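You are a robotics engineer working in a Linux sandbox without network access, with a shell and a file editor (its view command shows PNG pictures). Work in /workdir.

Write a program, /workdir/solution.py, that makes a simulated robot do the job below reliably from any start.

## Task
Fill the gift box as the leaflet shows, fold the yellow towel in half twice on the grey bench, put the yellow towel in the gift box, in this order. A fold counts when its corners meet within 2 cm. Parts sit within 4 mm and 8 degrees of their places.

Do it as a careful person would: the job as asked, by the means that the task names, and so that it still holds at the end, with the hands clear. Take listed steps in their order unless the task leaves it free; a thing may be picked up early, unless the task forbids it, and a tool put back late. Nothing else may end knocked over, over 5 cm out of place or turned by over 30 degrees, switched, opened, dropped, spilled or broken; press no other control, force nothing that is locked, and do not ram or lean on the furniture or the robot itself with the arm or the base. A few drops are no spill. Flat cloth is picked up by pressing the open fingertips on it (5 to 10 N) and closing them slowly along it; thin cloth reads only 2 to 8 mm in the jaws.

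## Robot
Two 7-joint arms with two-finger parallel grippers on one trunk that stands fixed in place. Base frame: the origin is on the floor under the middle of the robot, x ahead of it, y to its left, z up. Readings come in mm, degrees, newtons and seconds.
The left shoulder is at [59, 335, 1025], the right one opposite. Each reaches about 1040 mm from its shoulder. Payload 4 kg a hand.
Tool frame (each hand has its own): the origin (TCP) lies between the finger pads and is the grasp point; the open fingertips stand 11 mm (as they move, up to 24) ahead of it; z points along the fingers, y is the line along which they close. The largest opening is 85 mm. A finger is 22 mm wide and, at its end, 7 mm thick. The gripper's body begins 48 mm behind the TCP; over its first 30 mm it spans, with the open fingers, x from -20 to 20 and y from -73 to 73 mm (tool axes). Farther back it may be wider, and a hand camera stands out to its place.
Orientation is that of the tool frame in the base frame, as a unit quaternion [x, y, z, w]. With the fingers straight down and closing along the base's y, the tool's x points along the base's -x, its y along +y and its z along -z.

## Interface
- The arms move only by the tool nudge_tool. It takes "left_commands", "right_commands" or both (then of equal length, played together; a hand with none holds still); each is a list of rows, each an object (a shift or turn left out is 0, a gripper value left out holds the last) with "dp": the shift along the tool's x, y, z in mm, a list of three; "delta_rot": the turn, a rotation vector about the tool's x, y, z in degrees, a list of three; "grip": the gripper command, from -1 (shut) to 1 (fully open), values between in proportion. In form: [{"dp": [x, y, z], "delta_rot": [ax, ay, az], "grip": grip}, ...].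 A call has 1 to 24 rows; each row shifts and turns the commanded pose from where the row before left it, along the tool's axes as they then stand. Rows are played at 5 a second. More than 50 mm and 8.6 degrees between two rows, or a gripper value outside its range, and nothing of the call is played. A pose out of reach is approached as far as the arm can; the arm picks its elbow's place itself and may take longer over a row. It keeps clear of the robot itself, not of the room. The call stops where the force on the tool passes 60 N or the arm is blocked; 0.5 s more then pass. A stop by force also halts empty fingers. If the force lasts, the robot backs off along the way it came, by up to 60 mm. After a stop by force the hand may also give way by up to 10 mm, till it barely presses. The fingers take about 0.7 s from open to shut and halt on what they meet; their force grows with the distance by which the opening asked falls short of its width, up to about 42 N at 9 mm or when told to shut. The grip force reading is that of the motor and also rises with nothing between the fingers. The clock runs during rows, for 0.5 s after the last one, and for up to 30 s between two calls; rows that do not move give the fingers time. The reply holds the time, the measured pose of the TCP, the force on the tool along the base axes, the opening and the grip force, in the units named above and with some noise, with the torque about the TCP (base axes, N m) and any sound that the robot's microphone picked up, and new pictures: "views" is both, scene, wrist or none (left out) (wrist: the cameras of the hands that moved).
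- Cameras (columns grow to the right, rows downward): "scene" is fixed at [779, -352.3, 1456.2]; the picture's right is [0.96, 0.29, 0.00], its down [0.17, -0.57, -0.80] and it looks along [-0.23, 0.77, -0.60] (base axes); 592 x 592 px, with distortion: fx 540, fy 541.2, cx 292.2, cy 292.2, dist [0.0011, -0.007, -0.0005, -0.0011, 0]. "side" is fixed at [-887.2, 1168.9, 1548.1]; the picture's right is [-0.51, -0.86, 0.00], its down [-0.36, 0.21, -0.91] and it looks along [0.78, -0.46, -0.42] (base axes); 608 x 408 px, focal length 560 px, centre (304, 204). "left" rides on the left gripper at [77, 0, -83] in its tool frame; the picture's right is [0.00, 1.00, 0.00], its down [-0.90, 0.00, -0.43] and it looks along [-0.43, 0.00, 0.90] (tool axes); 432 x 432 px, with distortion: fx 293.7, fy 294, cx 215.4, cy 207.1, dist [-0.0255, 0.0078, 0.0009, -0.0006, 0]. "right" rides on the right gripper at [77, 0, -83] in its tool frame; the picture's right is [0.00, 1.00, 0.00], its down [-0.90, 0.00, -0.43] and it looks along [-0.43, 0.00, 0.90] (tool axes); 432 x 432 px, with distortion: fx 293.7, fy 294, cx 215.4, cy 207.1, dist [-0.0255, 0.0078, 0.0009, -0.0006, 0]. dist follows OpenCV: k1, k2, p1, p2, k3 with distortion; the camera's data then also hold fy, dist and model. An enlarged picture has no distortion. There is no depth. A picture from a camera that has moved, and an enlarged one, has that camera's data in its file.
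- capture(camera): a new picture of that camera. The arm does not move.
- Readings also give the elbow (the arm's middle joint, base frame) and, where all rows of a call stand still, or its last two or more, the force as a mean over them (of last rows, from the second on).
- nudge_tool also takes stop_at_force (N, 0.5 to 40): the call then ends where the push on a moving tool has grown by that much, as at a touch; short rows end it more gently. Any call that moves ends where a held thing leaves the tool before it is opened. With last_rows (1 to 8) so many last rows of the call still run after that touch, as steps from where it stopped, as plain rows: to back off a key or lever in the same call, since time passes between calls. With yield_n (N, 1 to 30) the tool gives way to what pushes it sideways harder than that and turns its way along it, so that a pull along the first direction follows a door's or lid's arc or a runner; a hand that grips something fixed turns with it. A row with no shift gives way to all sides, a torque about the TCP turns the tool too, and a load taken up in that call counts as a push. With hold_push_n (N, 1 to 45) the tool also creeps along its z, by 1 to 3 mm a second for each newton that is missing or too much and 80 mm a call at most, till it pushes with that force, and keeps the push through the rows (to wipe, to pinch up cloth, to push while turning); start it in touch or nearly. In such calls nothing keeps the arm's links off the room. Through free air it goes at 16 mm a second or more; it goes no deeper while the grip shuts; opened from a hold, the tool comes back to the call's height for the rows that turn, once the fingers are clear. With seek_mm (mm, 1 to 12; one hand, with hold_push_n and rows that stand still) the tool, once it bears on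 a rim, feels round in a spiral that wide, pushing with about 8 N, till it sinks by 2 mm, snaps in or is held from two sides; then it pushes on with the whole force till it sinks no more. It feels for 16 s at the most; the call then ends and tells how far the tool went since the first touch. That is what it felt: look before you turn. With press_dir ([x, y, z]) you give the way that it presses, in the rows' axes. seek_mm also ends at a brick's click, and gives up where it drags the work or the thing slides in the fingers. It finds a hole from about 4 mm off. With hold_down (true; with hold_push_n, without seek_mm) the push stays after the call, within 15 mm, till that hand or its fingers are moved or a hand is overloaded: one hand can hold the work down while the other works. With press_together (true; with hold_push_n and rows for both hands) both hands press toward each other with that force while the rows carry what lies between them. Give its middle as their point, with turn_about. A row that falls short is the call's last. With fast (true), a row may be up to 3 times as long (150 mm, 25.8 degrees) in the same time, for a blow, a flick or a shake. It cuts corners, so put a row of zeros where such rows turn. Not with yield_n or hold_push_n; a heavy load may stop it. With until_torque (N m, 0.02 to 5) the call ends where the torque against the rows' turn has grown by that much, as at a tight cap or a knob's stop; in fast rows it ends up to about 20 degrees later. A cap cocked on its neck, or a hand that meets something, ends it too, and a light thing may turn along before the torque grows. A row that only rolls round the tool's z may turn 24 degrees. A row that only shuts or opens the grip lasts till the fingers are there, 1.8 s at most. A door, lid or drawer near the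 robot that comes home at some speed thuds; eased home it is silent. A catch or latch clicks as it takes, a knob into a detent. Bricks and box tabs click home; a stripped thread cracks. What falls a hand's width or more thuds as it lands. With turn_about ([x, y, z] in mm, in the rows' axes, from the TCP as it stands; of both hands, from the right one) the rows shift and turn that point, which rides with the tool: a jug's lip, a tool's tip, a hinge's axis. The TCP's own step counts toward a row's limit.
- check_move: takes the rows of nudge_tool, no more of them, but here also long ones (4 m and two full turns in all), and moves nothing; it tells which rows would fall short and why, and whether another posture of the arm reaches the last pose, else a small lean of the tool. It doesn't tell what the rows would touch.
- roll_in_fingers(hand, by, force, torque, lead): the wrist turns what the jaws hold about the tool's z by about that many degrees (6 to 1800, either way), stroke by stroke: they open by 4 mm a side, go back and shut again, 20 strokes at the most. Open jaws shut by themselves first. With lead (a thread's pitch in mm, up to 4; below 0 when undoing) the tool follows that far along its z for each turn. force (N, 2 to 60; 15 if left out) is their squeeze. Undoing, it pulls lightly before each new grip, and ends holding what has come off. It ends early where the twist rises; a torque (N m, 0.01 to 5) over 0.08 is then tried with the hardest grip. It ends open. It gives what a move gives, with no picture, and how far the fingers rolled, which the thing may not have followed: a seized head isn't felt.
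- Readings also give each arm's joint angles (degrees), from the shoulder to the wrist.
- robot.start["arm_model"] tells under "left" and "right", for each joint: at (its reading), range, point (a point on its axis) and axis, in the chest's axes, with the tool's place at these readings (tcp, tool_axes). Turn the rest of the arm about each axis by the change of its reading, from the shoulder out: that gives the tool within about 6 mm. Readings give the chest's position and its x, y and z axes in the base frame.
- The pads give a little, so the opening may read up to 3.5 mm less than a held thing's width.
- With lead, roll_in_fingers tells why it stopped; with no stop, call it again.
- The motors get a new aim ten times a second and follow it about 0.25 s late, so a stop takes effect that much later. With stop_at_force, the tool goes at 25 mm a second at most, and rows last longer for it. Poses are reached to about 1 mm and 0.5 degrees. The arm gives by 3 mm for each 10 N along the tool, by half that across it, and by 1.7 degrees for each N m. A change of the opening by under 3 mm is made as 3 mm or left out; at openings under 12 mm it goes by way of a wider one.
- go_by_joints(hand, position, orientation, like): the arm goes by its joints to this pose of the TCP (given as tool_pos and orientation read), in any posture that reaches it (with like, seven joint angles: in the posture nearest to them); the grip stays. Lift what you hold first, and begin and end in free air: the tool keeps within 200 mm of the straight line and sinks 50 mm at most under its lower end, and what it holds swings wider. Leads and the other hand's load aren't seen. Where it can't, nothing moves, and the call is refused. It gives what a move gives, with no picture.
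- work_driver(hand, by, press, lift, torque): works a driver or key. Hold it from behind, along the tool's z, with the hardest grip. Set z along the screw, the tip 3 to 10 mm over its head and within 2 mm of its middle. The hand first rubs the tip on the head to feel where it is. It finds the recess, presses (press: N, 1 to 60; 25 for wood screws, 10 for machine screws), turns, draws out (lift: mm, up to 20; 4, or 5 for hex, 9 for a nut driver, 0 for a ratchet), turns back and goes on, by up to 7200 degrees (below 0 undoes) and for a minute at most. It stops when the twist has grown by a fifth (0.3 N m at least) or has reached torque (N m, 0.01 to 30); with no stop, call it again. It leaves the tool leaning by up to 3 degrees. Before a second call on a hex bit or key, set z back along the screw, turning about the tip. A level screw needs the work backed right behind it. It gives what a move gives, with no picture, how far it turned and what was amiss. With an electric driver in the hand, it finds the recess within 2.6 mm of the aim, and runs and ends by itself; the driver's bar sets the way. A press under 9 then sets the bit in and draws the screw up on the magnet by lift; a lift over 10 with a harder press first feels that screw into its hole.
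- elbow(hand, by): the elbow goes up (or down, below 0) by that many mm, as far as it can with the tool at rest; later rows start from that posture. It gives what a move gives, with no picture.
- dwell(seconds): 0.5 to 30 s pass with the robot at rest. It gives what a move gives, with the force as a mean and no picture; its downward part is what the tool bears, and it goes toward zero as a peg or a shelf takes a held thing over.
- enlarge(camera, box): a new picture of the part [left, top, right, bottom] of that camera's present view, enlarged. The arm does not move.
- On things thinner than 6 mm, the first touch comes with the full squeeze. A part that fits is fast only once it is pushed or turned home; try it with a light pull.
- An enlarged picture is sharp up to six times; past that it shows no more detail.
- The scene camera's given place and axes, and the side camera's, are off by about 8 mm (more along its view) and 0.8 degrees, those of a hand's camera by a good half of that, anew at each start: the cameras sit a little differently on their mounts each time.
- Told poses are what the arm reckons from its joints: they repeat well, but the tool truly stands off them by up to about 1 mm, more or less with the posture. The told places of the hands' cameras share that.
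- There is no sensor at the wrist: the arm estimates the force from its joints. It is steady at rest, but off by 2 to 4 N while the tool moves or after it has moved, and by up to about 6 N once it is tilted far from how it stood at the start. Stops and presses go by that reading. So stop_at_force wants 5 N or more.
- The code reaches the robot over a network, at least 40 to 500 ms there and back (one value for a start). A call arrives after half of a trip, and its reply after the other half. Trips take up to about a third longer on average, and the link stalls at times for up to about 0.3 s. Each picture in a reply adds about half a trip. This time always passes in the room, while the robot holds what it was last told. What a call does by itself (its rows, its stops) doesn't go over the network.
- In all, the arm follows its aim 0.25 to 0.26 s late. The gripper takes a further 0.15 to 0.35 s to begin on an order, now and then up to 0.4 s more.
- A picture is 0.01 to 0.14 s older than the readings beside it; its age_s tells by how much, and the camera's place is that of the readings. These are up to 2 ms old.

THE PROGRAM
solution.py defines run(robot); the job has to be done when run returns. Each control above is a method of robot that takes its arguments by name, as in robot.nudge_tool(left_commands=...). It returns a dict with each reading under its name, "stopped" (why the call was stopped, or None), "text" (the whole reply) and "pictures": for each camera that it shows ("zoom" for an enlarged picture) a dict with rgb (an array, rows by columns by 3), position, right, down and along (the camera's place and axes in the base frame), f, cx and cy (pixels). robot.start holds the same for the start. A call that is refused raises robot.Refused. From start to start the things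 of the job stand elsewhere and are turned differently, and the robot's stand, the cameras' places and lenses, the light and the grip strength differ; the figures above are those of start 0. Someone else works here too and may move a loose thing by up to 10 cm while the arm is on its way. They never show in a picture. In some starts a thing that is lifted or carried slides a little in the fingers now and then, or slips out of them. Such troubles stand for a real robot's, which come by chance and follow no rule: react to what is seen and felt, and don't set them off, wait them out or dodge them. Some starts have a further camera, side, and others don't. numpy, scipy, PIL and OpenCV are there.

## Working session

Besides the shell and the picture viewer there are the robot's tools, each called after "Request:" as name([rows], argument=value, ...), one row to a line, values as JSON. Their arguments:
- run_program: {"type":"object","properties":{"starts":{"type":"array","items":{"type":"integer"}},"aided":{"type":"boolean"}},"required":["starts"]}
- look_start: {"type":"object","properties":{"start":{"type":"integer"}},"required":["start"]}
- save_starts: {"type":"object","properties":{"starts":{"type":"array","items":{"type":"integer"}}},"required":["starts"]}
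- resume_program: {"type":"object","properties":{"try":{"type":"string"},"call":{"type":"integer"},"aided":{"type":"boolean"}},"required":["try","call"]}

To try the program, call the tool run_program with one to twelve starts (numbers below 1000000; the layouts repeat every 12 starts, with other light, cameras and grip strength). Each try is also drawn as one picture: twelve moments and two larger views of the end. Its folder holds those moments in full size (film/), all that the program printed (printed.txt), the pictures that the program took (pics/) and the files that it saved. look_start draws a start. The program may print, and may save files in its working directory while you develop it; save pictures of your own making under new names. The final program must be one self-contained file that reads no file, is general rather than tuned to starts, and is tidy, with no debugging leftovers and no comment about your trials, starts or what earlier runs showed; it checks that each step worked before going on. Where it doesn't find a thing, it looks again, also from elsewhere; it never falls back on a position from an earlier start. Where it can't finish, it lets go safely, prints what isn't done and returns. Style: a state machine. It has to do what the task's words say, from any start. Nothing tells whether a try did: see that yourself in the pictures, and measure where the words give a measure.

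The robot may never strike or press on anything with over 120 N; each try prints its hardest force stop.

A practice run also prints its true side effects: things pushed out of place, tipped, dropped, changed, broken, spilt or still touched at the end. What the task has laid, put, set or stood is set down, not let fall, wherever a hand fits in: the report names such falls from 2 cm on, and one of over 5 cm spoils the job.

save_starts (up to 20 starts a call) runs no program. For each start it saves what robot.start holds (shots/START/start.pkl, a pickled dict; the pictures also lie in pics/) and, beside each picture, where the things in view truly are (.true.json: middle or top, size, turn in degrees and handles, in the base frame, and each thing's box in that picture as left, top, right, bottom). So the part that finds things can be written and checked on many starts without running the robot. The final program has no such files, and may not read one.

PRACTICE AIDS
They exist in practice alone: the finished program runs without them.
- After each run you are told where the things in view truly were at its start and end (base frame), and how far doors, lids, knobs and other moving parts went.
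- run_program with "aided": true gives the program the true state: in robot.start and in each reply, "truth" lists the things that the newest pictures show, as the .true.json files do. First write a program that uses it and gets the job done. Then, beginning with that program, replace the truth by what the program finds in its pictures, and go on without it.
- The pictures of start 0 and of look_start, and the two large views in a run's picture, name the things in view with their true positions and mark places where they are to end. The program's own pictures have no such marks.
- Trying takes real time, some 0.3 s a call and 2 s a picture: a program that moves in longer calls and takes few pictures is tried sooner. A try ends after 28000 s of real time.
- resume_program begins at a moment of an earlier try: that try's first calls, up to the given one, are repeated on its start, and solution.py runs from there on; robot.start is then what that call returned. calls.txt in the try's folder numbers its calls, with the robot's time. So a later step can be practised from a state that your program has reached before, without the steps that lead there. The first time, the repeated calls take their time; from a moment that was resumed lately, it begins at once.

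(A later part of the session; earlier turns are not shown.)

View /workdir/v/a.png

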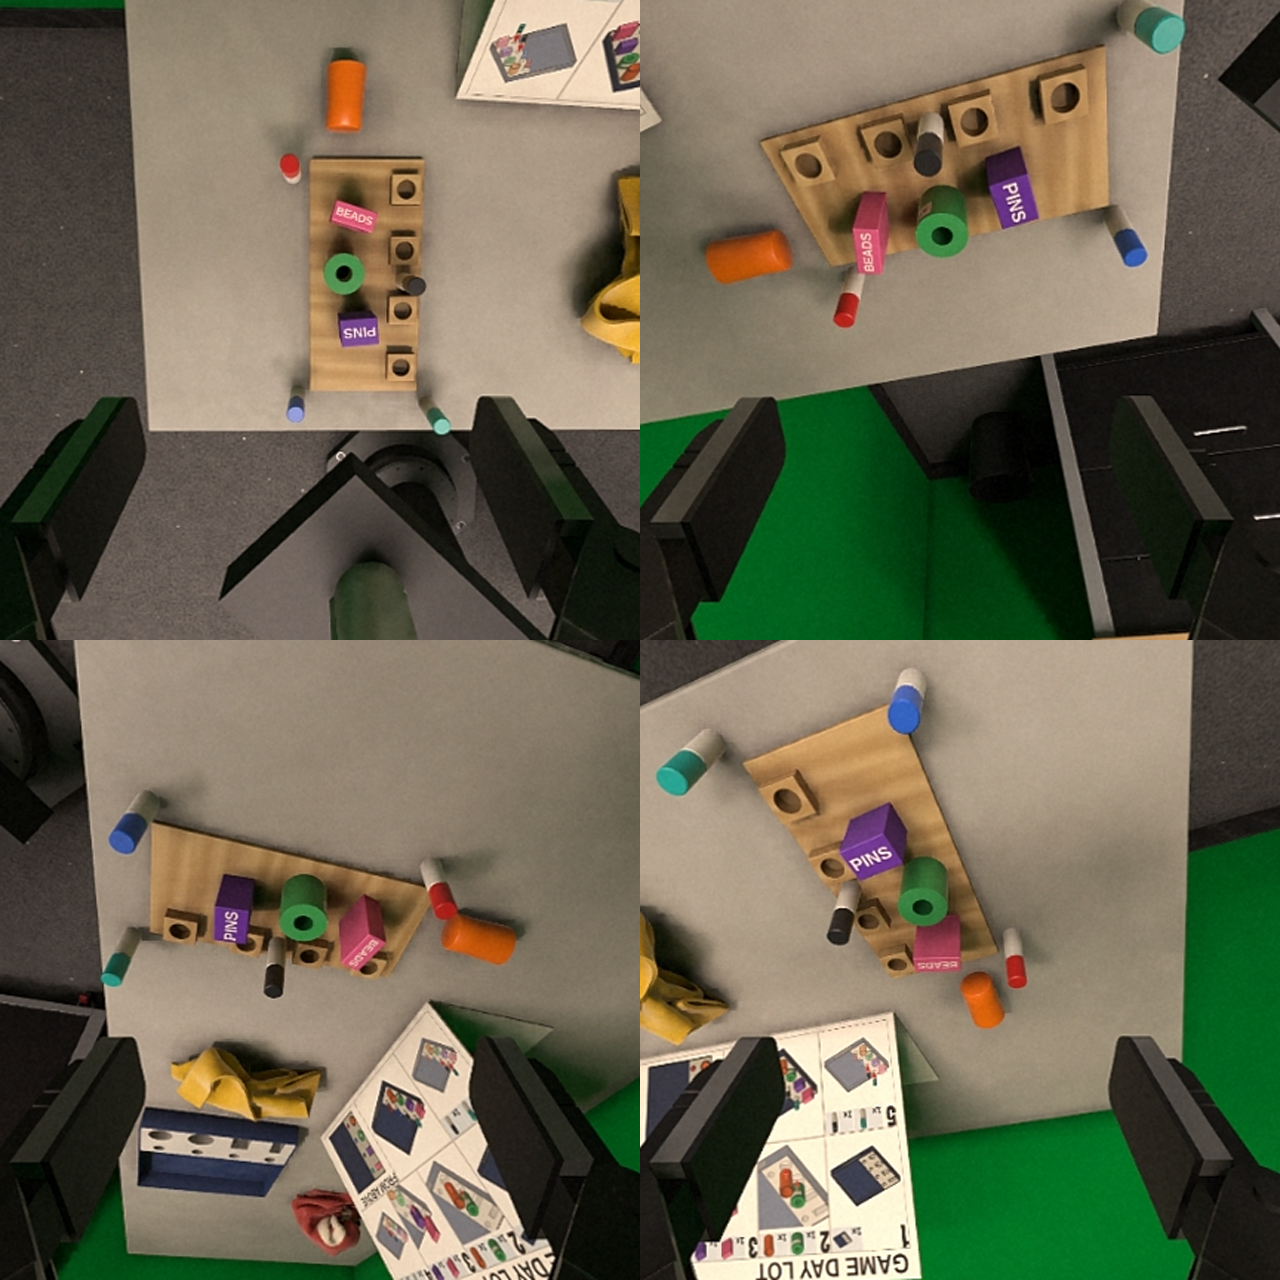

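```bash
cd /workdir/dev; cat mk; cat m_geo.py m_rig.py
```

```text
#!/bin/sh
cd /workdir/dev; cat m_geo.py m_kin.py m_rig.py d_exp.py "$@" d_rec.py > ../solution.py; python3 -m py_compile ../solution.py; date
import contextlib
import functools
import itertools
import math

import cv2
import numpy as np
from scipy import ndimage, optimize
from scipy.spatial.transform import Rotation

UP = np.array([0.0, 0.0, 1.0])


# ---------------------------------------------------------------- geometry

def norm(v):
    return float(np.linalg.norm(v))


def unit(v):
    v = np.asarray(v, float)
    return v / (np.linalg.norm(v, axis=-1, keepdims=True) + 1e-12)


def level(v):
    """The horizontal part of a vector."""
    return np.array([v[0], v[1], 0.0])


def at_height(p, z):
    return np.array([p[0], p[1], z], float)


def heading(deg):
    return np.array([math.cos(math.radians(deg)), math.sin(math.radians(deg)), 0.0])


def azimuth(v):
    return math.degrees(math.atan2(v[1], v[0]))


def wrap(deg):
    return (deg + 180.0) % 360.0 - 180.0


def from_rotvec(rad):
    return cv2.Rodrigues(np.asarray(rad, float))[0]


def to_rotvec(R):
    return Rotation.from_matrix(R).as_rotvec()


def turn(axis, deg):
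    return from_rotvec(unit(axis) * math.radians(deg))


def angle_between(a, b):
    return math.degrees(math.acos(np.clip(unit(a) @ unit(b), -1, 1)))


def turn_between(Ra, Rb):
    return math.degrees(math.acos(np.clip((np.trace(Ra.T @ Rb) - 1) / 2, -1, 1)))


def frame(z, x):
    """The axes (as columns) with this z and with x as near as can be to the given one."""
    z = unit(z)
    x = unit(np.asarray(x, float) - z * (z @ x))
    return np.column_stack([x, np.cross(z, x), z])


def tool_down(camera_side, lean=0.0, towards=None):
    """Fingers down, the camera on the side with this azimuth; the fingers then lean by `lean` degrees."""
    R = frame(-UP, heading(camera_side))
    return turn(np.cross(heading(camera_side if towards is None else towards), UP), lean) @ R


class Pose:
    """A rigid placement: a position in mm and axes as columns."""

    def __init__(self, p, R=None):
        self.p = np.array(p, float)
        self.R = np.eye(3) if R is None else np.array(R, float)

    def __mul__(self, other):
        return Pose(self.p + self.R @ other.p, self.R @ other.R)

    def inverse(self):
        return Pose(-self.R.T @ self.p, self.R.T)

    def apply(self, points):
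        return np.asarray(points, float) @ self.R.T + self.p

    def local(self, points):
        return (np.asarray(points, float) - self.p) @ self.R

    def shifted(self, d):
        return Pose(self.p + d, self.R)

    def backed(self, mm):
        return Pose(self.p - mm * self.R[:, 2], self.R)

    def nudged(self, x):
        """Shifted by x[:3] (mm) and turned about its own origin by x[3:] (rad), in the outer axes."""
        return Pose(self.p + x[:3], from_rotvec(x[3:6]) @ self.R)

    def towards(self, other, t):
        return Pose(self.p + t * (other.p - self.p), self.R @ from_rotvec(t * to_rotvec(self.R.T @ other.R)))


# ---------------------------------------------------------------- cameras

class View:
    """One picture, freed of its distortion, with its camera; an enlarged one knows the whole picture it is part of."""

    def __init__(self, picture, camera, base, mount, tool=None, whole=None, opening=85.0):
        self.camera, self.mount, self.whole, self.opening, self.cache = camera, mount, whole, opening, {}
        axes = np.column_stack([picture["right"], picture["down"], picture["along"]])
        self.told = base * Pose(picture["position"], Rotation.from_matrix(axes).as_matrix())
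        self.tool = Pose(tool.p, self.told.R @ HAND_CAMERA.R.T) if tool else None
        if tool:
            self.told = self.tool * HAND_CAMERA
        self.f = np.array([picture["f"], picture.get("fy", picture["f"])], float)
        self.c = np.array([picture["cx"], picture["cy"]], float)
        self.rgb = np.ascontiguousarray(picture["rgb"])
        self.size = np.array(self.rgb.shape[1::-1])
        if np.any(picture.get("dist", 0)):
            K = np.array([[self.f[0], 0, self.c[0]], [0, self.f[1], self.c[1]], [0, 0, 1]])
            maps = cv2.initUndistortRectifyMap(K, np.array(picture["dist"], float), None, K, self.rgb.shape[1::-1], cv2.CV_32FC1)
            self.rgb = cv2.remap(self.rgb, *maps, cv2.INTER_CUBIC, borderMode=cv2.BORDER_REPLICATE)

    @property
    def pose(self):
        return self.told * Pose(self.mount[:3], from_rotvec(self.mount[3:]))

    def project(self, points, pose=None):
        q = (pose or self.pose).local(points)
        return q[..., :2] / np.maximum(q[..., 2:], 1.0) * self.f + self.c

    def rays(self, pixels):
        n = (np.asarray(pixels, float) - self.c) / self.f
        return unit(np.concatenate([n, np.ones(n.shape[:-1] + (1,))], axis=-1) @ self.pose.R.T)

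    def on_level(self, pixels, z):
        rays, eye = self.rays(pixels), self.pose.p
        return eye + rays * ((z - eye[2]) / np.minimum(rays[..., 2], -1e-3))[..., None]

    def inside(self, pixels, margin=0.0):
        return ((pixels >= margin) & (pixels <= self.size - 1 - margin)).all(axis=-1)

    def pixels_per_mm(self, point):
        return self.f[0] / max(self.pose.local(point)[2], 1.0)


# ---------------------------------------------------------------- the robot

class Trouble(Exception):
    """A step did not work; the message says what was seen or felt."""


class Blocked(Trouble):
    """An arm did not get where it was to go."""


class Arm:
    def __init__(self, rig, name):
        self.rig, self.name = rig, name
        self.kin = Kinematics(rig.robot.start["arm_model"][name], rig.base * Pose(rig.readings["chest position"]))
        self.opening = 85.0

    def read(self, what):
        return np.array(self.rig.readings[f"{self.name}_{what}"], float)

    @property
    def pose(self):
        return self.rig.base * Pose(self.read("tool_pos"), Rotation.from_quat(self.read("orientation")).as_matrix())

    def misses(self, pose):
        return norm(self.pose.p - pose.p) > 22 or turn_between(self.pose.R, pose.R) > 6

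    @property
    def joints(self):
        return self.read("joint angles")

    @property
    def width(self):
        return float(self.read("width"))

    @property
    def force(self):
        return self.rig.base.R @ self.read("force")


class Rig:
    """The robot's controls in the bench's frame: x along its front edge, y away from the robot, z up from its top."""

    def __init__(self, robot, bench):
        self.robot, self.readings, self.base = robot, dict(robot.start), bench.inverse()
        self.left, self.right = Arm(self, "left"), Arm(self, "right")
        self.mounts = {name: np.zeros(6) for name in ("left", "right", "scene", "side")}
        self.lenses = {name: View(p, name, self.base, self.mounts[name]) for name, p in robot.start["pictures"].items()}

    def call(self, control, **arguments):
        reply = getattr(self.robot, control)(**arguments)
        self.readings.update(reply)
        return reply

    def rows(self, paths, speed, spin):
        """Rows that take each arm through its poses, all arms in step; also the pose after each row."""
        rows, poses = {arm: [] for arm in paths}, {arm: [arm.pose] for arm in paths}
        for goals in zip(*paths.values()):
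            legs = {arm: (poses[arm][-1], goal) for arm, goal in zip(paths, goals)}
            count = max(max(norm(b.p - a.p) * 5 / speed, turn_between(a.R, b.R) * 5 / spin) for a, b in legs.values())
            count = max(1, math.ceil(count - 1e-6))
            for arm, (a, b) in legs.items():
                for i in range(count):
                    poses[arm].append(a.towards(b, (i + 1) / count) if i + 1 < count else b)
                    step = poses[arm][-2].inverse() * poses[arm][-1]
                    rows[arm].append({"dp": step.p.tolist(), "delta_rot": np.degrees(to_rotvec(step.R)).tolist()})
        return rows, poses

    def move(self, paths, speed=240.0, spin=41.0, opening=None, **options):
        """Moves the arms along straight legs ({arm: [poses]}, mm/s, deg/s); returns why it stopped, or None."""
        rows, poses = self.rows(paths, speed, spin)
        if opening is not None:
            for arm in paths:
                rows[arm][0]["grip"], arm.opening = grip_command(opening), opening
        total = len(next(iter(rows.values())))
        size = math.ceil(total / math.ceil(total / 24))
        for i in range(0, total, size):
            reply = self.call("nudge_tool", **{f"{a.name}_commands": rows[a][i:i + size] for a in paths}, **options)
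            due = {arm: poses[arm][min(i + size, total)] for arm in paths}
            if not reply["stopped"] and any(arm.misses(due[arm]) for arm in paths):
                self.call("dwell", seconds=1.0)
            if reply["stopped"] or any(arm.misses(due[arm]) for arm in paths):
                return reply["stopped"] or "fell short"
        return None

    def go(self, paths, **options):
        """A move that has to come to its end."""
        why = self.move(paths, **options)
        if why:
            raise Blocked(f"a move was cut short ({why})")

    def reaches(self, arm, poses):
        """Whether the arm can follow these poses from where it is, by the robot's own check."""
        reply = self.robot.check_move(**{f"{arm.name}_commands": self.rows({arm: poses}, np.inf, np.inf)[0][arm]})
        note('REACHES', reply["text"][:200])  #D
        return "fall short" not in reply["text"]

    def swing(self, arm, pose, like):
        """Goes to a pose in free air by the joints; tells whether there was a way."""
        told = self.base.inverse() * pose
        try:
            why = self.call("go_by_joints", hand=arm.name, position=told.p.tolist(),
                            orientation=Rotation.from_matrix(told.R).as_quat().tolist(), like=[float(a) for a in like])["stopped"]
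        except self.robot.Refused:
            return False
        if why:
            raise Blocked(f"the {arm.name} arm was stopped on its way ({why})")
        return True

    def travel(self, arm, goal, then=(), opening=None):
        """Goes through free air to the goal, in a posture from which the poses after it can be followed."""
        kin, ahead = arm.kin, densely([goal, *then])
        best = kin.follow(ahead, arm.joints)
        if best is None:
            raise Trouble(f"the {arm.name} arm cannot reach the place")
        for way in ways_between(arm.pose, goal):
            run = kin.follow(densely([arm.pose, *way]) + ahead[1:], arm.joints, bound=True)
            if run and np.abs(run[1][-1] - best[1][-1]).max() < 60:
                if not self.move({arm: way}, opening=opening):
                    return
                break
        high = kin.follow(densely([aloft(goal), goal]) + ahead[1:], arm.joints)
        entry, posture = (aloft(goal), high[1][0]) if high else (goal, best[1][0])
        if arm.pose.p[2] < SAFE_HEIGHT - 5:
            self.move({arm: [aloft(arm.pose)]})
        if not self.swing(arm, entry, posture):
            for station in kin.stations(arm.joints, posture, SAFE_HEIGHT + 40):
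                self.swing(arm, kin.tool(station), station)
            if not self.swing(arm, entry, posture):
                raise Blocked(f"the {arm.name} arm finds no way to the place")
        self.go({arm: [goal]}, opening=opening)

    def grip(self, arms, *openings, **options):
        """Sets the fingers to each of the openings in turn."""
        rows = [{"grip": grip_command(mm)} for mm in openings]
        for arm in arms:
            arm.opening = openings[-1]
        return self.call("nudge_tool", **{f"{arm.name}_commands": rows for arm in arms}, **options)["stopped"]

    def view(self, picture, camera, whole=None):
        arm = getattr(self, camera, None)
        return View(picture, camera, self.base, self.mounts[camera], arm and arm.pose, whole, arm and arm.width)

    def look(self, camera, steady=False):
        """A new picture; with `steady` the arm first comes fully to rest."""
        if steady:
            self.call("dwell", seconds=0.5)
        self.lenses[camera] = self.view(self.call("capture", camera=camera)["pictures"][camera], camera)
        return self.lenses[camera]

    def look_at(self, camera, point, radius):
        """An enlarged picture of the ball with this centre and radius, within the camera's last picture."""
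        whole = self.lenses[camera]
        side = float(np.clip(2 * radius * whole.pixels_per_mm(point), whole.size.min() / 6, whole.size.min()))
        corner = np.clip(whole.project(point) - side / 2, 0, whole.size - side)
        picture = self.call("enlarge", camera=camera, box=[int(v) for v in (*corner, *(corner + side))])["pictures"]["zoom"]
        return self.view(picture, camera, whole)


BENCH = Pose(510 * heading(45) + 740 * UP, turn(UP, -45))
HAND_CAMERA = Pose([76.8, 0.0, -83.0], frame([-0.4305, 0.0, 0.9026], [0.0, 1.0, 0.0]))
SAFE_HEIGHT = 230.0


def aloft(pose):
    """The pose drawn back and up to where the arm may swing freely."""
    way = unit(UP - pose.R[:, 2])
    return pose.shifted(way * max(0.0, SAFE_HEIGHT - pose.p[2]) / way[2])


def ways_between(a, b):
    """Ways through free air: straight, if the hand stays high enough so, and aloft, rolling either way round."""
    rim = [[x, y * side, z] for x, y, z in ((0, 45, 24), (102, 18, -78), (82, 47, -166), (0, 73, -60), (-56, 21, -86)) for side in (-1, 1)]
    lows = [pose.apply(rim)[:, 2].min() for pose in densely([a, b])]
    if min(lows) > min(lows[0], lows[-1], 110) - 12:
        yield [b]
    high_a, high_b = aloft(a), aloft(b)
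    swing = unit(np.cross(a.R[:, 2], b.R[:, 2])) * math.radians(angle_between(a.R[:, 2], b.R[:, 2]))
    roll = azimuth((from_rotvec(swing) @ a.R).T @ b.R[:, 0])
    for roll in (roll, roll - math.copysign(360, roll)):
        yield [*(Pose(high_a.p + t * (high_b.p - high_a.p), from_rotvec(t * swing) @ a.R @ turn(UP, t * roll)) for t in np.linspace(0, 1, 5)), b]


def viewpoint(arm, target, side, tilt, distance):
    """The pose from which the hand's camera, on that side and tilted outward, has the target above the fingers."""
    about = np.cross(level(target - arm.kin.shoulder), UP)
    for lean in sorted(range(-70, 71, 2), key=abs):
        R = turn(about, lean) @ tool_down(side, -tilt)
        pose = Pose(target - R @ HAND_CAMERA.apply(distance * unit([0, -0.15, 1])), R)
        if 300 < arm.kin.span(pose) < 695:
            return pose
    raise Trouble(f"the {arm.name} arm cannot get a view of the place")


def densely(poses):
    """The path through the poses, in steps that the arm's postures can be followed along."""
    path = [poses[0]]
    for a, b in zip(poses, poses[1:]):
        count = math.ceil(max(norm(b.p - a.p) / 70, turn_between(a.R, b.R) / 18, 0.5))
        path += [a.towards(b, (i + 1) / count) for i in range(count)]
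    return path


def grip_command(mm):
    return float(np.clip(mm / 42.5 - 1, -1, 1))
```

```bash
cd /workdir/dev; cat m_col.py m_out.py m_box.py m_hand.py
```

```text
# ---------------------------------------------------------------- colours

GREY = 150.0
# Hue, its leeway, and the least chroma (as a share of the bench's brightness) and saturation of each colour.
COLOURS = {"green": (126, 30, 0.15, 0.2), "orange": (21, 9.5, 0.2, 0.58), "pink": (334, 17, 0.2, 0.17), "purple": (268, 22, 0.1, 0.15),
           "blue": (224, 14, 0.14, 0.25), "red": (2, 12, 0.22, 0.33), "teal": (174, 26, 0.15, 0.25),
           "wood": (36, 6.5, 0.15, 0.24), "navy": (224, 16, 0.07, 0.3)}


def cached(function):
    def lookup(view, *key):
        if (function, *key) not in view.cache:
            view.cache[(function, *key)] = function(view, *key)
        return view.cache[(function, *key)]
    return lookup


def ramp(excess, width):
    return np.clip(0.5 + excess / width, 0, 1).astype(np.float32)


def sample(image, pixels):
    """The image's values at these places; zero outside it."""
    pixels = np.asarray(pixels, np.float32)
    flat = pixels.reshape(-1, pixels.shape[-2], 2)
    return cv2.remap(image, flat, None, cv2.INTER_LINEAR).reshape(pixels.shape[:-1] + image.shape[2:])


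@cached
def balanced(view):
    """The picture as floats, with the colour cast taken out and the bench's grey at a fixed brightness."""
    rgb = cv2.GaussianBlur(view.rgb, (0, 0), 0.7).astype(np.float32)
    if view.whole:
        grid = np.stack(np.meshgrid(*(np.arange(8, n - 8, 6) for n in view.size)), axis=-1)
        there = sample(balanced(view.whole), view.whole.project(view.pose.p + 1e4 * view.rays(grid)))
        return rgb * (there.mean(axis=(0, 1)) / sample(rgb, grid).mean(axis=(0, 1))).astype(np.float32)
    total = rgb.sum(axis=2) + 20
    grey = rgb[(np.ptp(rgb, axis=2) / total < 0.07) & (total > 200) & (rgb.max(axis=2) < 250)]
    if len(grey) < 500:
        return rgb
    return rgb / np.median(grey / grey.mean(axis=1, keepdims=True), axis=0) * np.float32(GREY / np.percentile(grey.mean(axis=1), 65))


@cached
def shades(view):
    """Hue, saturation and brightness."""
    return cv2.split(cv2.cvtColor(balanced(view).astype(np.float32) / GREY, cv2.COLOR_RGB2HSV))


@cached
def tint(view, name):
    """From 0 to 1: how surely each pixel has the named colour."""
    hue, saturation, value = shades(view)
    if name == "black":
        r, g, b = cv2.split(balanced(view) / GREY)
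        return np.minimum.reduce([ramp(0.44 - value, 0.12), ramp(0.12 - saturation * value, 0.05), ramp(0.03 - g + (r + b) / 2, 0.02)])
    if name == "white":
        return np.minimum(ramp(value - 1.12, 0.15), ramp(0.16 - saturation, 0.08))
    middle, leeway, chroma, least = COLOURS[name]
    return np.minimum.reduce([ramp(leeway - np.abs(wrap(hue - middle)), 4), ramp(saturation * value - chroma, 0.05), ramp(saturation - least, 0.08)])


def flat_matches(view, image, z, template, count=1, step=4.0):
    """The poses at which a flat pattern, template(x, y), best matches the image laid on the level z; best first."""
    reach = view.on_level(view.c, z)[:2] + np.array([[-560.0], [560.0]])
    x, y = np.meshgrid(*(np.arange(low, high, step) for low, high in reach.T))
    plan = sample(image, view.project(np.stack([x, y, np.full_like(x, z)], axis=-1)))
    u, v = np.meshgrid(*[np.arange(-220.0, 221.0, step)] * 2)
    found = []
    for yaw in range(0, 360, 4):
        c, s, _ = heading(yaw)
        score = cv2.matchTemplate(plan, template(c * u + s * v, c * v - s * u).astype(np.float32), cv2.TM_CCORR)
        _, best, _, corner = cv2.minMaxLoc(score)
        found.append((best * step ** 2, Pose([*(reach[0] + 220 + step * np.array(corner)), 0.0], turn(UP, yaw))))
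    scores = np.array([score for score, _ in found])
    peaks = [match for match, top in zip(found, ndimage.maximum_filter1d(scores, 9, mode="wrap")) if match[0] == top]
    return sorted(peaks, key=lambda match: -match[0])[:count]


# ---------------------------------------------------------------- seeing the towel

SHORT, LONG = 280.0, 420.0


def towel_mask(view):
    r, g, b = np.moveaxis(balanced(view), 2, 0)
    depth, hue = (g - b) / (g + 15), (g - b) / np.maximum(r - b, 1.0)
    sure = (depth > 0.5) & (hue > 0.55) & (hue < 1.4)
    likely = sure | ((depth > 0.2) & (hue > 0.68) & (hue < 1.4))
    likely |= (depth > 0.17) & (hue > 0.55) & (hue < 1.4) & (ndimage.distance_transform_edt(~ndimage.binary_opening(likely)) < 6)
    labels, n = ndimage.label(cv2.morphologyEx(likely.astype(np.uint8), cv2.MORPH_OPEN, np.ones((3, 3))))
    votes = np.bincount(labels[sure & (labels > 0)], minlength=2)
    if votes.max() < 60:
        raise Trouble("the towel is not in view")
    return ndimage.binary_fill_holes(labels == votes.argmax())


def contour(mask):
    return max(cv2.findContours(mask.astype(np.uint8), cv2.RETR_EXTERNAL, cv2.CHAIN_APPROX_NONE)[0], key=len)[:, 0].astype(float)


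def resample(points, step):
    closed = np.vstack([points, points[:1]])
    s = np.concatenate([[0], np.cumsum(np.linalg.norm(np.diff(closed, axis=0), axis=1))])
    t = np.arange(0, s[-1], step)
    return np.column_stack([np.interp(t, s, closed[:, i]) for i in range(points.shape[1])])


def outline(view, z):
    points = view.on_level(ndimage.gaussian_filter1d(contour(towel_mask(view)), 1.2, axis=0, mode="wrap"), z)
    if cv2.contourArea(points[:, :2].astype(np.float32), oriented=True) < 0:
        points = points[::-1]
    return resample(points, 2.0)


class Tip:
    """A convex corner of an outline, with the two edges that leave it."""

    def __init__(self, ring, i):
        self.edges, self.runs, self.paths, middles, self.bend = [], [], [], [], 0.0
        for way in (1, -1):
            path = ring[(i + way * np.arange(min(170, len(ring) // 2))) % len(ring)]
            near = path[3:17]
            d = np.linalg.svd(near - near.mean(axis=0))[2][0]
            d = d * np.sign(d @ (near[-1] - near[0]))
            self.bend = max(self.bend, np.abs((near - near.mean(axis=0)) @ np.cross(UP, d)).max())
            n = 17
            while n < len(path):
                chord = unit(path[n] - path[3])
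                if np.abs((path[3:n] - path[3]) @ np.cross(UP, chord)).max() > 2.0 + 0.05 * n:
                    break
                n += 1
            self.edges.append(d), self.runs.append(2.0 * max(n - 3, 10)), self.paths.append(path), middles.append(near.mean(axis=0))
        self.angle = angle_between(*self.edges)
        t = np.linalg.lstsq(np.column_stack([self.edges[0], -self.edges[1]]), middles[1] - middles[0], rcond=None)[0]
        self.p = middles[0] + t[0] * self.edges[0]
        self.blunt = norm(self.p - ring[i])
        if self.blunt > 5:
            self.p = ring[i]
        self.inward = unit(unit(self.paths[0][14] - self.p) + unit(self.paths[1][14] - self.p))
        self.flaw = abs(self.angle - 90) / 12 + max(0, self.blunt - 2.5) / 2 + max(0, self.bend - 0.8) / 1.0

    def squareness(self):
        """The way the first edge runs, if the corner is square: from the straight parts of both edges."""
        ways = []
        for path, run, square in zip(self.paths, self.runs, (0, -90)):
            line = path[4:int(min(run, 130) / 2)]
            way = np.linalg.svd(line - line.mean(axis=0))[2][0]
            ways.append(heading(azimuth(way * (way @ (line[-1] - line[0]))) + square) * len(line) ** 3)
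        return unit(sum(ways))


def tips(ring):
    ahead, behind = unit(np.roll(ring, -8, axis=0) - ring), unit(ring - np.roll(ring, 8, axis=0))
    bend = np.degrees(np.arctan2(np.cross(behind, ahead)[:, 2], (behind * ahead).sum(axis=1)))
    peaks = np.flatnonzero((bend == ndimage.maximum_filter1d(bend, 13, mode="wrap")) & (bend > 45))
    return [Tip(ring, i) for i in peaks]


def near_end(ring):
    """The tips at the left and the right end of the side of the outline that faces the robot."""
    front = [t for t in tips(ring) if t.p[1] < ring[:, 1].min() + 110]
    if not front:
        return None, None
    return min(front, key=lambda t: 0.7 * t.p[1] + t.p[0]), min(front, key=lambda t: 0.7 * t.p[1] - t.p[0])


def near_hem(ring):
    """The ends of a whole short hem that lies flat, in one layer, and faces the robot; None if there is none."""
    a, b = near_end(ring)
    if a is None or cv2.contourArea(ring[:, :2].astype(np.float32)) < 0.55 * SHORT * LONG or not SHORT - 20 < norm(b.p - a.p) < SHORT + 25:
        return None
    hem = Pose(a.p, turn(UP, azimuth(b.p - a.p)))
    x, y, _ = hem.local(ring).T
    front = (x > 20) & (x < SHORT - 20) & (y < 50)
    sides = [(y > 15) & (y < 80) & (np.abs(x - end) < 60) for end in (0, SHORT)]
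    if min(side.sum() for side in sides) < 15 or np.ptp(y[front]) > 14 or max(np.ptp(x[side]) for side in sides) > 20:
        return None
    slope, start = np.polyfit(x[front], y[front], 1)
    ends = [np.median(x[side & (y < 45)]) for side in sides]
    return [hem.apply([end, start + slope * end, 0]) for end in ends] if abs(ends[1] - ends[0] - SHORT) < 14 else None


class Oblong:
    """The rectangle that fits an outline: its frame at the near left corner, its size, and how well it is filled."""

    def __init__(self, ring):
        flat = ring[:, :2].astype(np.float32)
        R = turn(UP, (cv2.minAreaRect(flat)[2] + 45) % 90 - 45)
        for _ in range(2):
            local = ring @ R
            low, high = local.min(axis=0), local.max(axis=0)
            inner = (local > low + 0.12 * (high - low)) & (local < high - 0.12 * (high - low))
            lower = local < (low + high) / 2
            sides = [[local[inner[:, 1 - i] & (lower[:, i] == first)] for first in (True, False)] for i in (0, 1)]
            slopes = [np.polyfit(side[:, 1 - i], side[:, i], 1)[0] * (1 if i else -1) for i in (0, 1) for side in sides[i]]
            R, fitted = R @ turn(UP, math.degrees(np.median(slopes))), R
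        low, high = ([np.median(sides[i][k][:, i]) for i in (0, 1)] for k in (0, 1))
        self.frame, self.size = Pose(fitted @ [*low, 0.0], fitted), np.subtract(high, low)
        self.overall = np.ptp(local[:, :2], axis=0)
        self.fill = cv2.contourArea(flat) / self.overall.prod()

    def measures(self, size):
        """Whether it is a neat stack of this size."""
        note('OBLONG', self.frame.p, azimuth(self.frame.R[:, 0]), self.size, self.overall, f'{self.fill:.3f}')  #D
        return np.abs(self.size - size).max() < 10 and (self.overall - size).max() < 22 and self.fill > 0.88


def bounding_corner(ring, frame, ways):
    """The corner of the box round the outline's layers, at the end that these signs of the frame's x and y point to."""
    local = (frame.local(ring) * [*ways, 1])[:, :2]
    near = local[np.abs(local - local[local.sum(axis=1).argmax()]).max(axis=1) < 32]
    return frame.apply([*(np.percentile(near, 92, axis=0) * ways), 0.0])


# ---------------------------------------------------------------- seeing the gift box

BOX = np.array([290.0, 270.0, 36.0])
INSERT_TOP, INSERT_EDGE, POCKET_DEPTH = 34.0, -43.8, 20.0
BAY, BAY_SIZE = Pose([49.0, 0.0, 4.0]), np.array([182.0, 260.0])
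# Each part's pocket in the box's frame: x, y and its length and width (or diameter), as the leaflet shows them.
POCKETS = {"pink": (-117.0, 101.5, 45.0, 21.1), "purple": (-117.0, 36.5, 41.2, 31.2),
           "green": (-117.0, -32.5, 44.0), "orange": (-117.0, -100.5, 39.0),
           "teal": (-62.1, 100.5, 20.0), "black": (-62.1, 33.5, 20.0), "blue": (-62.1, -33.5, 20.0), "red": (-62.1, -100.5, 20.0)}


def insert_edges():
    """Points on the edges of the insert's top, the way to their dark side, and how far each can be trusted."""
    edges = []
    for x, y, *size in POCKETS.values():
        middle = np.array([x, y, INSERT_TOP])
        if len(size) == 1:
            edges += [(middle + heading(a) * size[0] / 2, -heading(a), 1.0) for a in range(0, 360, 15)]
            continue
        for k in range(4):
            out, half = size[k % 2] / 2, size[1 - k % 2] / 2 - 3
            edges += [(middle + heading(90 * k) * out + heading(90 * k + 90) * t, -heading(90 * k), 1.0) for t in np.linspace(-half, half, 7)]
    for y in np.linspace(-125, 125, 30):
        edges += [([INSERT_EDGE, y, INSERT_TOP], heading(0), 1.0), ([-142.3, y, INSERT_TOP], heading(180), 0.1)]
    for x in np.linspace(-135, -50, 12):
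        edges += [([x, 132.0, INSERT_TOP], heading(90), 0.1), ([x, -132.0, INSERT_TOP], heading(-90), 0.1)]
    return [np.array(column) for column in zip(*edges)]


EDGE_POINTS, EDGE_WAYS, EDGE_TRUST = insert_edges()


def edge_hits(view, box, reach):
    """Where the picture steps from light to dark near each of the insert's edge points, and which of them are clear."""
    points, ways = box.apply(EDGE_POINTS), EDGE_WAYS @ box.R.T
    t, step = np.linspace(-reach - 2, reach + 2, 45, retstep=True)
    pixels = view.project(points[:, None] + t[:, None] * ways[:, None])
    colour = sample(balanced(view), pixels)
    grey, rows = colour.mean(axis=2), np.arange(len(points))
    fall = -ndimage.gaussian_filter1d(grey, 0.5 / step, axis=1, order=1) / step
    i = fall[:, 2:-2].argmax(axis=1) + 2
    a, b, c = fall[rows, i - 1], fall[rows, i], fall[rows, i + 1]
    shift = t[i] + step * np.clip((a - c) / (2 * (a - 2 * b + c) - 1e-6), -1, 1)
    light = colour[rows, np.maximum(i - int(1.5 / step), 0)]
    clear = (b > 4) & view.inside(pixels, 2).all(axis=1) & (np.ptp(light, axis=1) < 0.2 * light.max(axis=1))
    clear &= light.mean(axis=1) > 0.65 * np.percentile(light.mean(axis=1), 80)
    return view.project(points + shift[:, None] * ways), clear


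def fit_box(views, box, in_view, calibrate=False, reaches=(8.0, 4.0, 2.0, 1.2)):
    """The box's pose from the insert's edges, the share of the edge points in view that agree with it, and their number.

    in_view(view, box) tells which edge points show. With `calibrate` the camera's mount and the box's height are fitted too."""
    mount, spread = views[0].mount, np.array([4.0, 4.0, 4.0, 0.008, 0.008, 0.008])
    for reach in reaches:
        shown = [in_view(view, box) for view in views]
        hits = [(pixels, clear & shows) for shows, (pixels, clear) in zip(shown, (edge_hits(view, box, reach) for view in views))]
        trust = np.concatenate([EDGE_TRUST[clear] for _, clear in hits])

        def moved(x):
            return box.nudged(np.array([x[0], x[1], x[3] if calibrate else 0.0, 0, 0, x[2] / 100]))

        def misses(x):
            if calibrate:
                mount[:] = x[4:] * spread
            pose = moved(x)
            return np.concatenate([((pose.local(view.on_level(pixels[clear], pose.p[2] + INSERT_TOP)) - EDGE_POINTS[clear])
                                    * EDGE_WAYS[clear]).sum(axis=1) for view, (pixels, clear) in zip(views, hits)])

        start = np.r_[np.zeros(4), mount / spread] if calibrate else np.zeros(3)
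        x = optimize.least_squares(lambda x: np.r_[misses(x) * np.sqrt(trust), 0.01 * x[:4], 0.2 * x[4:]], start,
                                   loss="cauchy", f_scale=reach / 5, ftol=1e-4).x
        agreeing = int((np.abs(misses(x)) < np.where(trust == 1, 0.6, 1.2)).sum())
        box = moved(x)
    return box, agreeing / max(np.sum(shown), 1), int(np.sum(shown))


def box_pattern(seated, x, y):
    """What the box looks like from above, in the channels navy and light."""
    within = (np.abs(x) < BOX[0] / 2) & (np.abs(y) < BOX[1] / 2)
    around = (np.abs(x) < BOX[0] / 2 + 12) & (np.abs(y) < BOX[1] / 2 + 12) & ~within
    insert, pockets = within & (x < INSERT_EDGE), np.zeros(x.shape, bool)
    for px, py, *size in (POCKETS[part.colour] for part in PARTS if part not in seated):
        pockets |= (np.abs(x - px) < 0.45 * size[0]) & (np.abs(y - py) < 0.45 * size[-1])
    return np.dstack([0.5 * within - insert - 0.3 * around, insert - 3.0 * pockets - 0.5 * (around & (x < INSERT_EDGE))])


def seat(part):
    """Where the part sits when it is in, in the box's frame."""
    x, y, *_ = POCKETS[part.colour]
    return Pose([x, y, INSERT_TOP - POCKET_DEPTH + part.solid.half[2]])


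def filling_scores(view, seated, p, R, fine):
    """How much of their own colours these parts cover, above their pockets' rims, with the box at each of these places."""
    total = 0.0
    for part in seated:
        (points, areas), middle = part.skins[fine], seat(part).apply(part.lift * UP)
        shown = points[:, 2] + middle[2] > INSERT_TOP
        total += coverage(view, evidence(view, part), (points[shown], areas[shown]), p + R @ middle, R)[0]
    return total


def find_box(view, in_view, seated, last=None):
    """The pose of the box with these parts in it, from one picture; None if it is not there."""
    image = np.dstack([2 * tint(view, "navy") - 1, np.clip((shades(view)[2] - 1.0) / 0.15, -1, 1)])
    poses = [pose for _, pose in flat_matches(view, image, INSERT_TOP, functools.partial(box_pattern, seated), 3)] + ([last] if last else [])
    if len(seated) >= 4:
        score, box = max((settle(functools.partial(filling_scores, view, seated), pose, (12, 12, 0), (0, 0, 3), 12) for pose in poses),
                         key=lambda fit: fit[0])
        fitted, share, count = fit_box([view], box, in_view, reaches=(3.0, 2.0, 1.5))
        note('FINDBOX', round(score), box.p, azimuth(box.R[:, 0]), f'{share:.2f}', count)  #D
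        return None if score < 300 * len(seated) else fitted if share > 0.5 and norm(fitted.p - box.p) < 4 else box
    fits = [fit_box([view], pose, in_view, reaches=(10.0, 8.0, 4.0, 2.0, 1.5)) for pose in poses]
    note('FINDBOX', [(round(float(f[1]), 2), f[2]) for f in fits])  #D
    box, share, count = max(fits, key=lambda fit: fit[1] * fit[2])
    return box if share > 0.24 and count > 40 else None


# ---------------------------------------------------------------- the hand's shape

def finger_reach(opening):
    """How far the fingertips stand ahead of the tool's origin."""
    return 24 - 13 * (opening / 85) ** 2.6


def finger_pieces(opening):
    """The corners of convex pieces that hold the fingers, their links and the palm, in the tool's frame."""
    w, reach = opening / 2, finger_reach(opening)
    sections = [(11, w, w + 7.5, reach), (11, w, w + 14, reach - 37), (14, w - 4, w + 32, reach - 46), (20, 8, max(w + 32, 62), -65), (20, 0, 66, -90)]
    rings = [np.array([[a * x, y, z] for a, y in ((-1, near), (1, near), (1, far), (-1, far))]) for x, near, far, z in sections]
    fingers = [np.vstack(pair) * [1, side, 1] for pair in zip(rings, rings[1:]) for side in (-1, 1)]
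    return fingers + [Solid((40, 76, 42)).corners() - 69 * UP]


@functools.lru_cache(None)
def hand_points(opening):
    """Points all over the hand, its camera and the wrist, in the tool's frame."""
    def block(low, high, step):
        size = np.subtract(high, low)
        return Solid(size + step).skin(step)[0].clip(-size / 2, size / 2) + np.add(low, high) / 2

    points = []
    for piece, step in zip(finger_pieces(opening), (5, 5, 8, 8, 11, 11, 12, 12)):
        a, b = piece[:4], piece[4:]
        for t in np.linspace(0, 1, 1 + math.ceil(abs(a[0, 2] - b[0, 2]) / step)):
            ring = a + t * (b - a)
            points += [np.linspace(p, q, math.ceil(norm(q - p) / step), endpoint=False) for p, q in zip(ring, np.roll(ring, 1, axis=0))]
    points += [block((-20, -38, -80), (20, 38, -48), 12), block((62, -18, -126), (102, 18, -78), 12), block((-56, -21, -130), (-30, 21, -86), 12),
               block((40, -47, -166), (82, 47, -128), 16), Solid((82, 82, 70), 82).skin(13)[0] - 113 * UP, Solid((92, 92, 200), 92).skin(22)[0] - 245 * UP]
    return np.vstack(points)


def clearance(points, obstacles, enough=12.0):
    """How near these points come to the bench or to any of the solids, up to `enough`."""
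    gap = min(enough, points[:, 2].min() + 1.5)
    for solid, pose in obstacles:
        near = points[np.abs(points - pose.p).max(axis=1) < norm(solid.half) + gap]
        if len(near) and gap > 0:
            gap = min(gap, solid.distance(pose.local(near)).min())
    return gap
```

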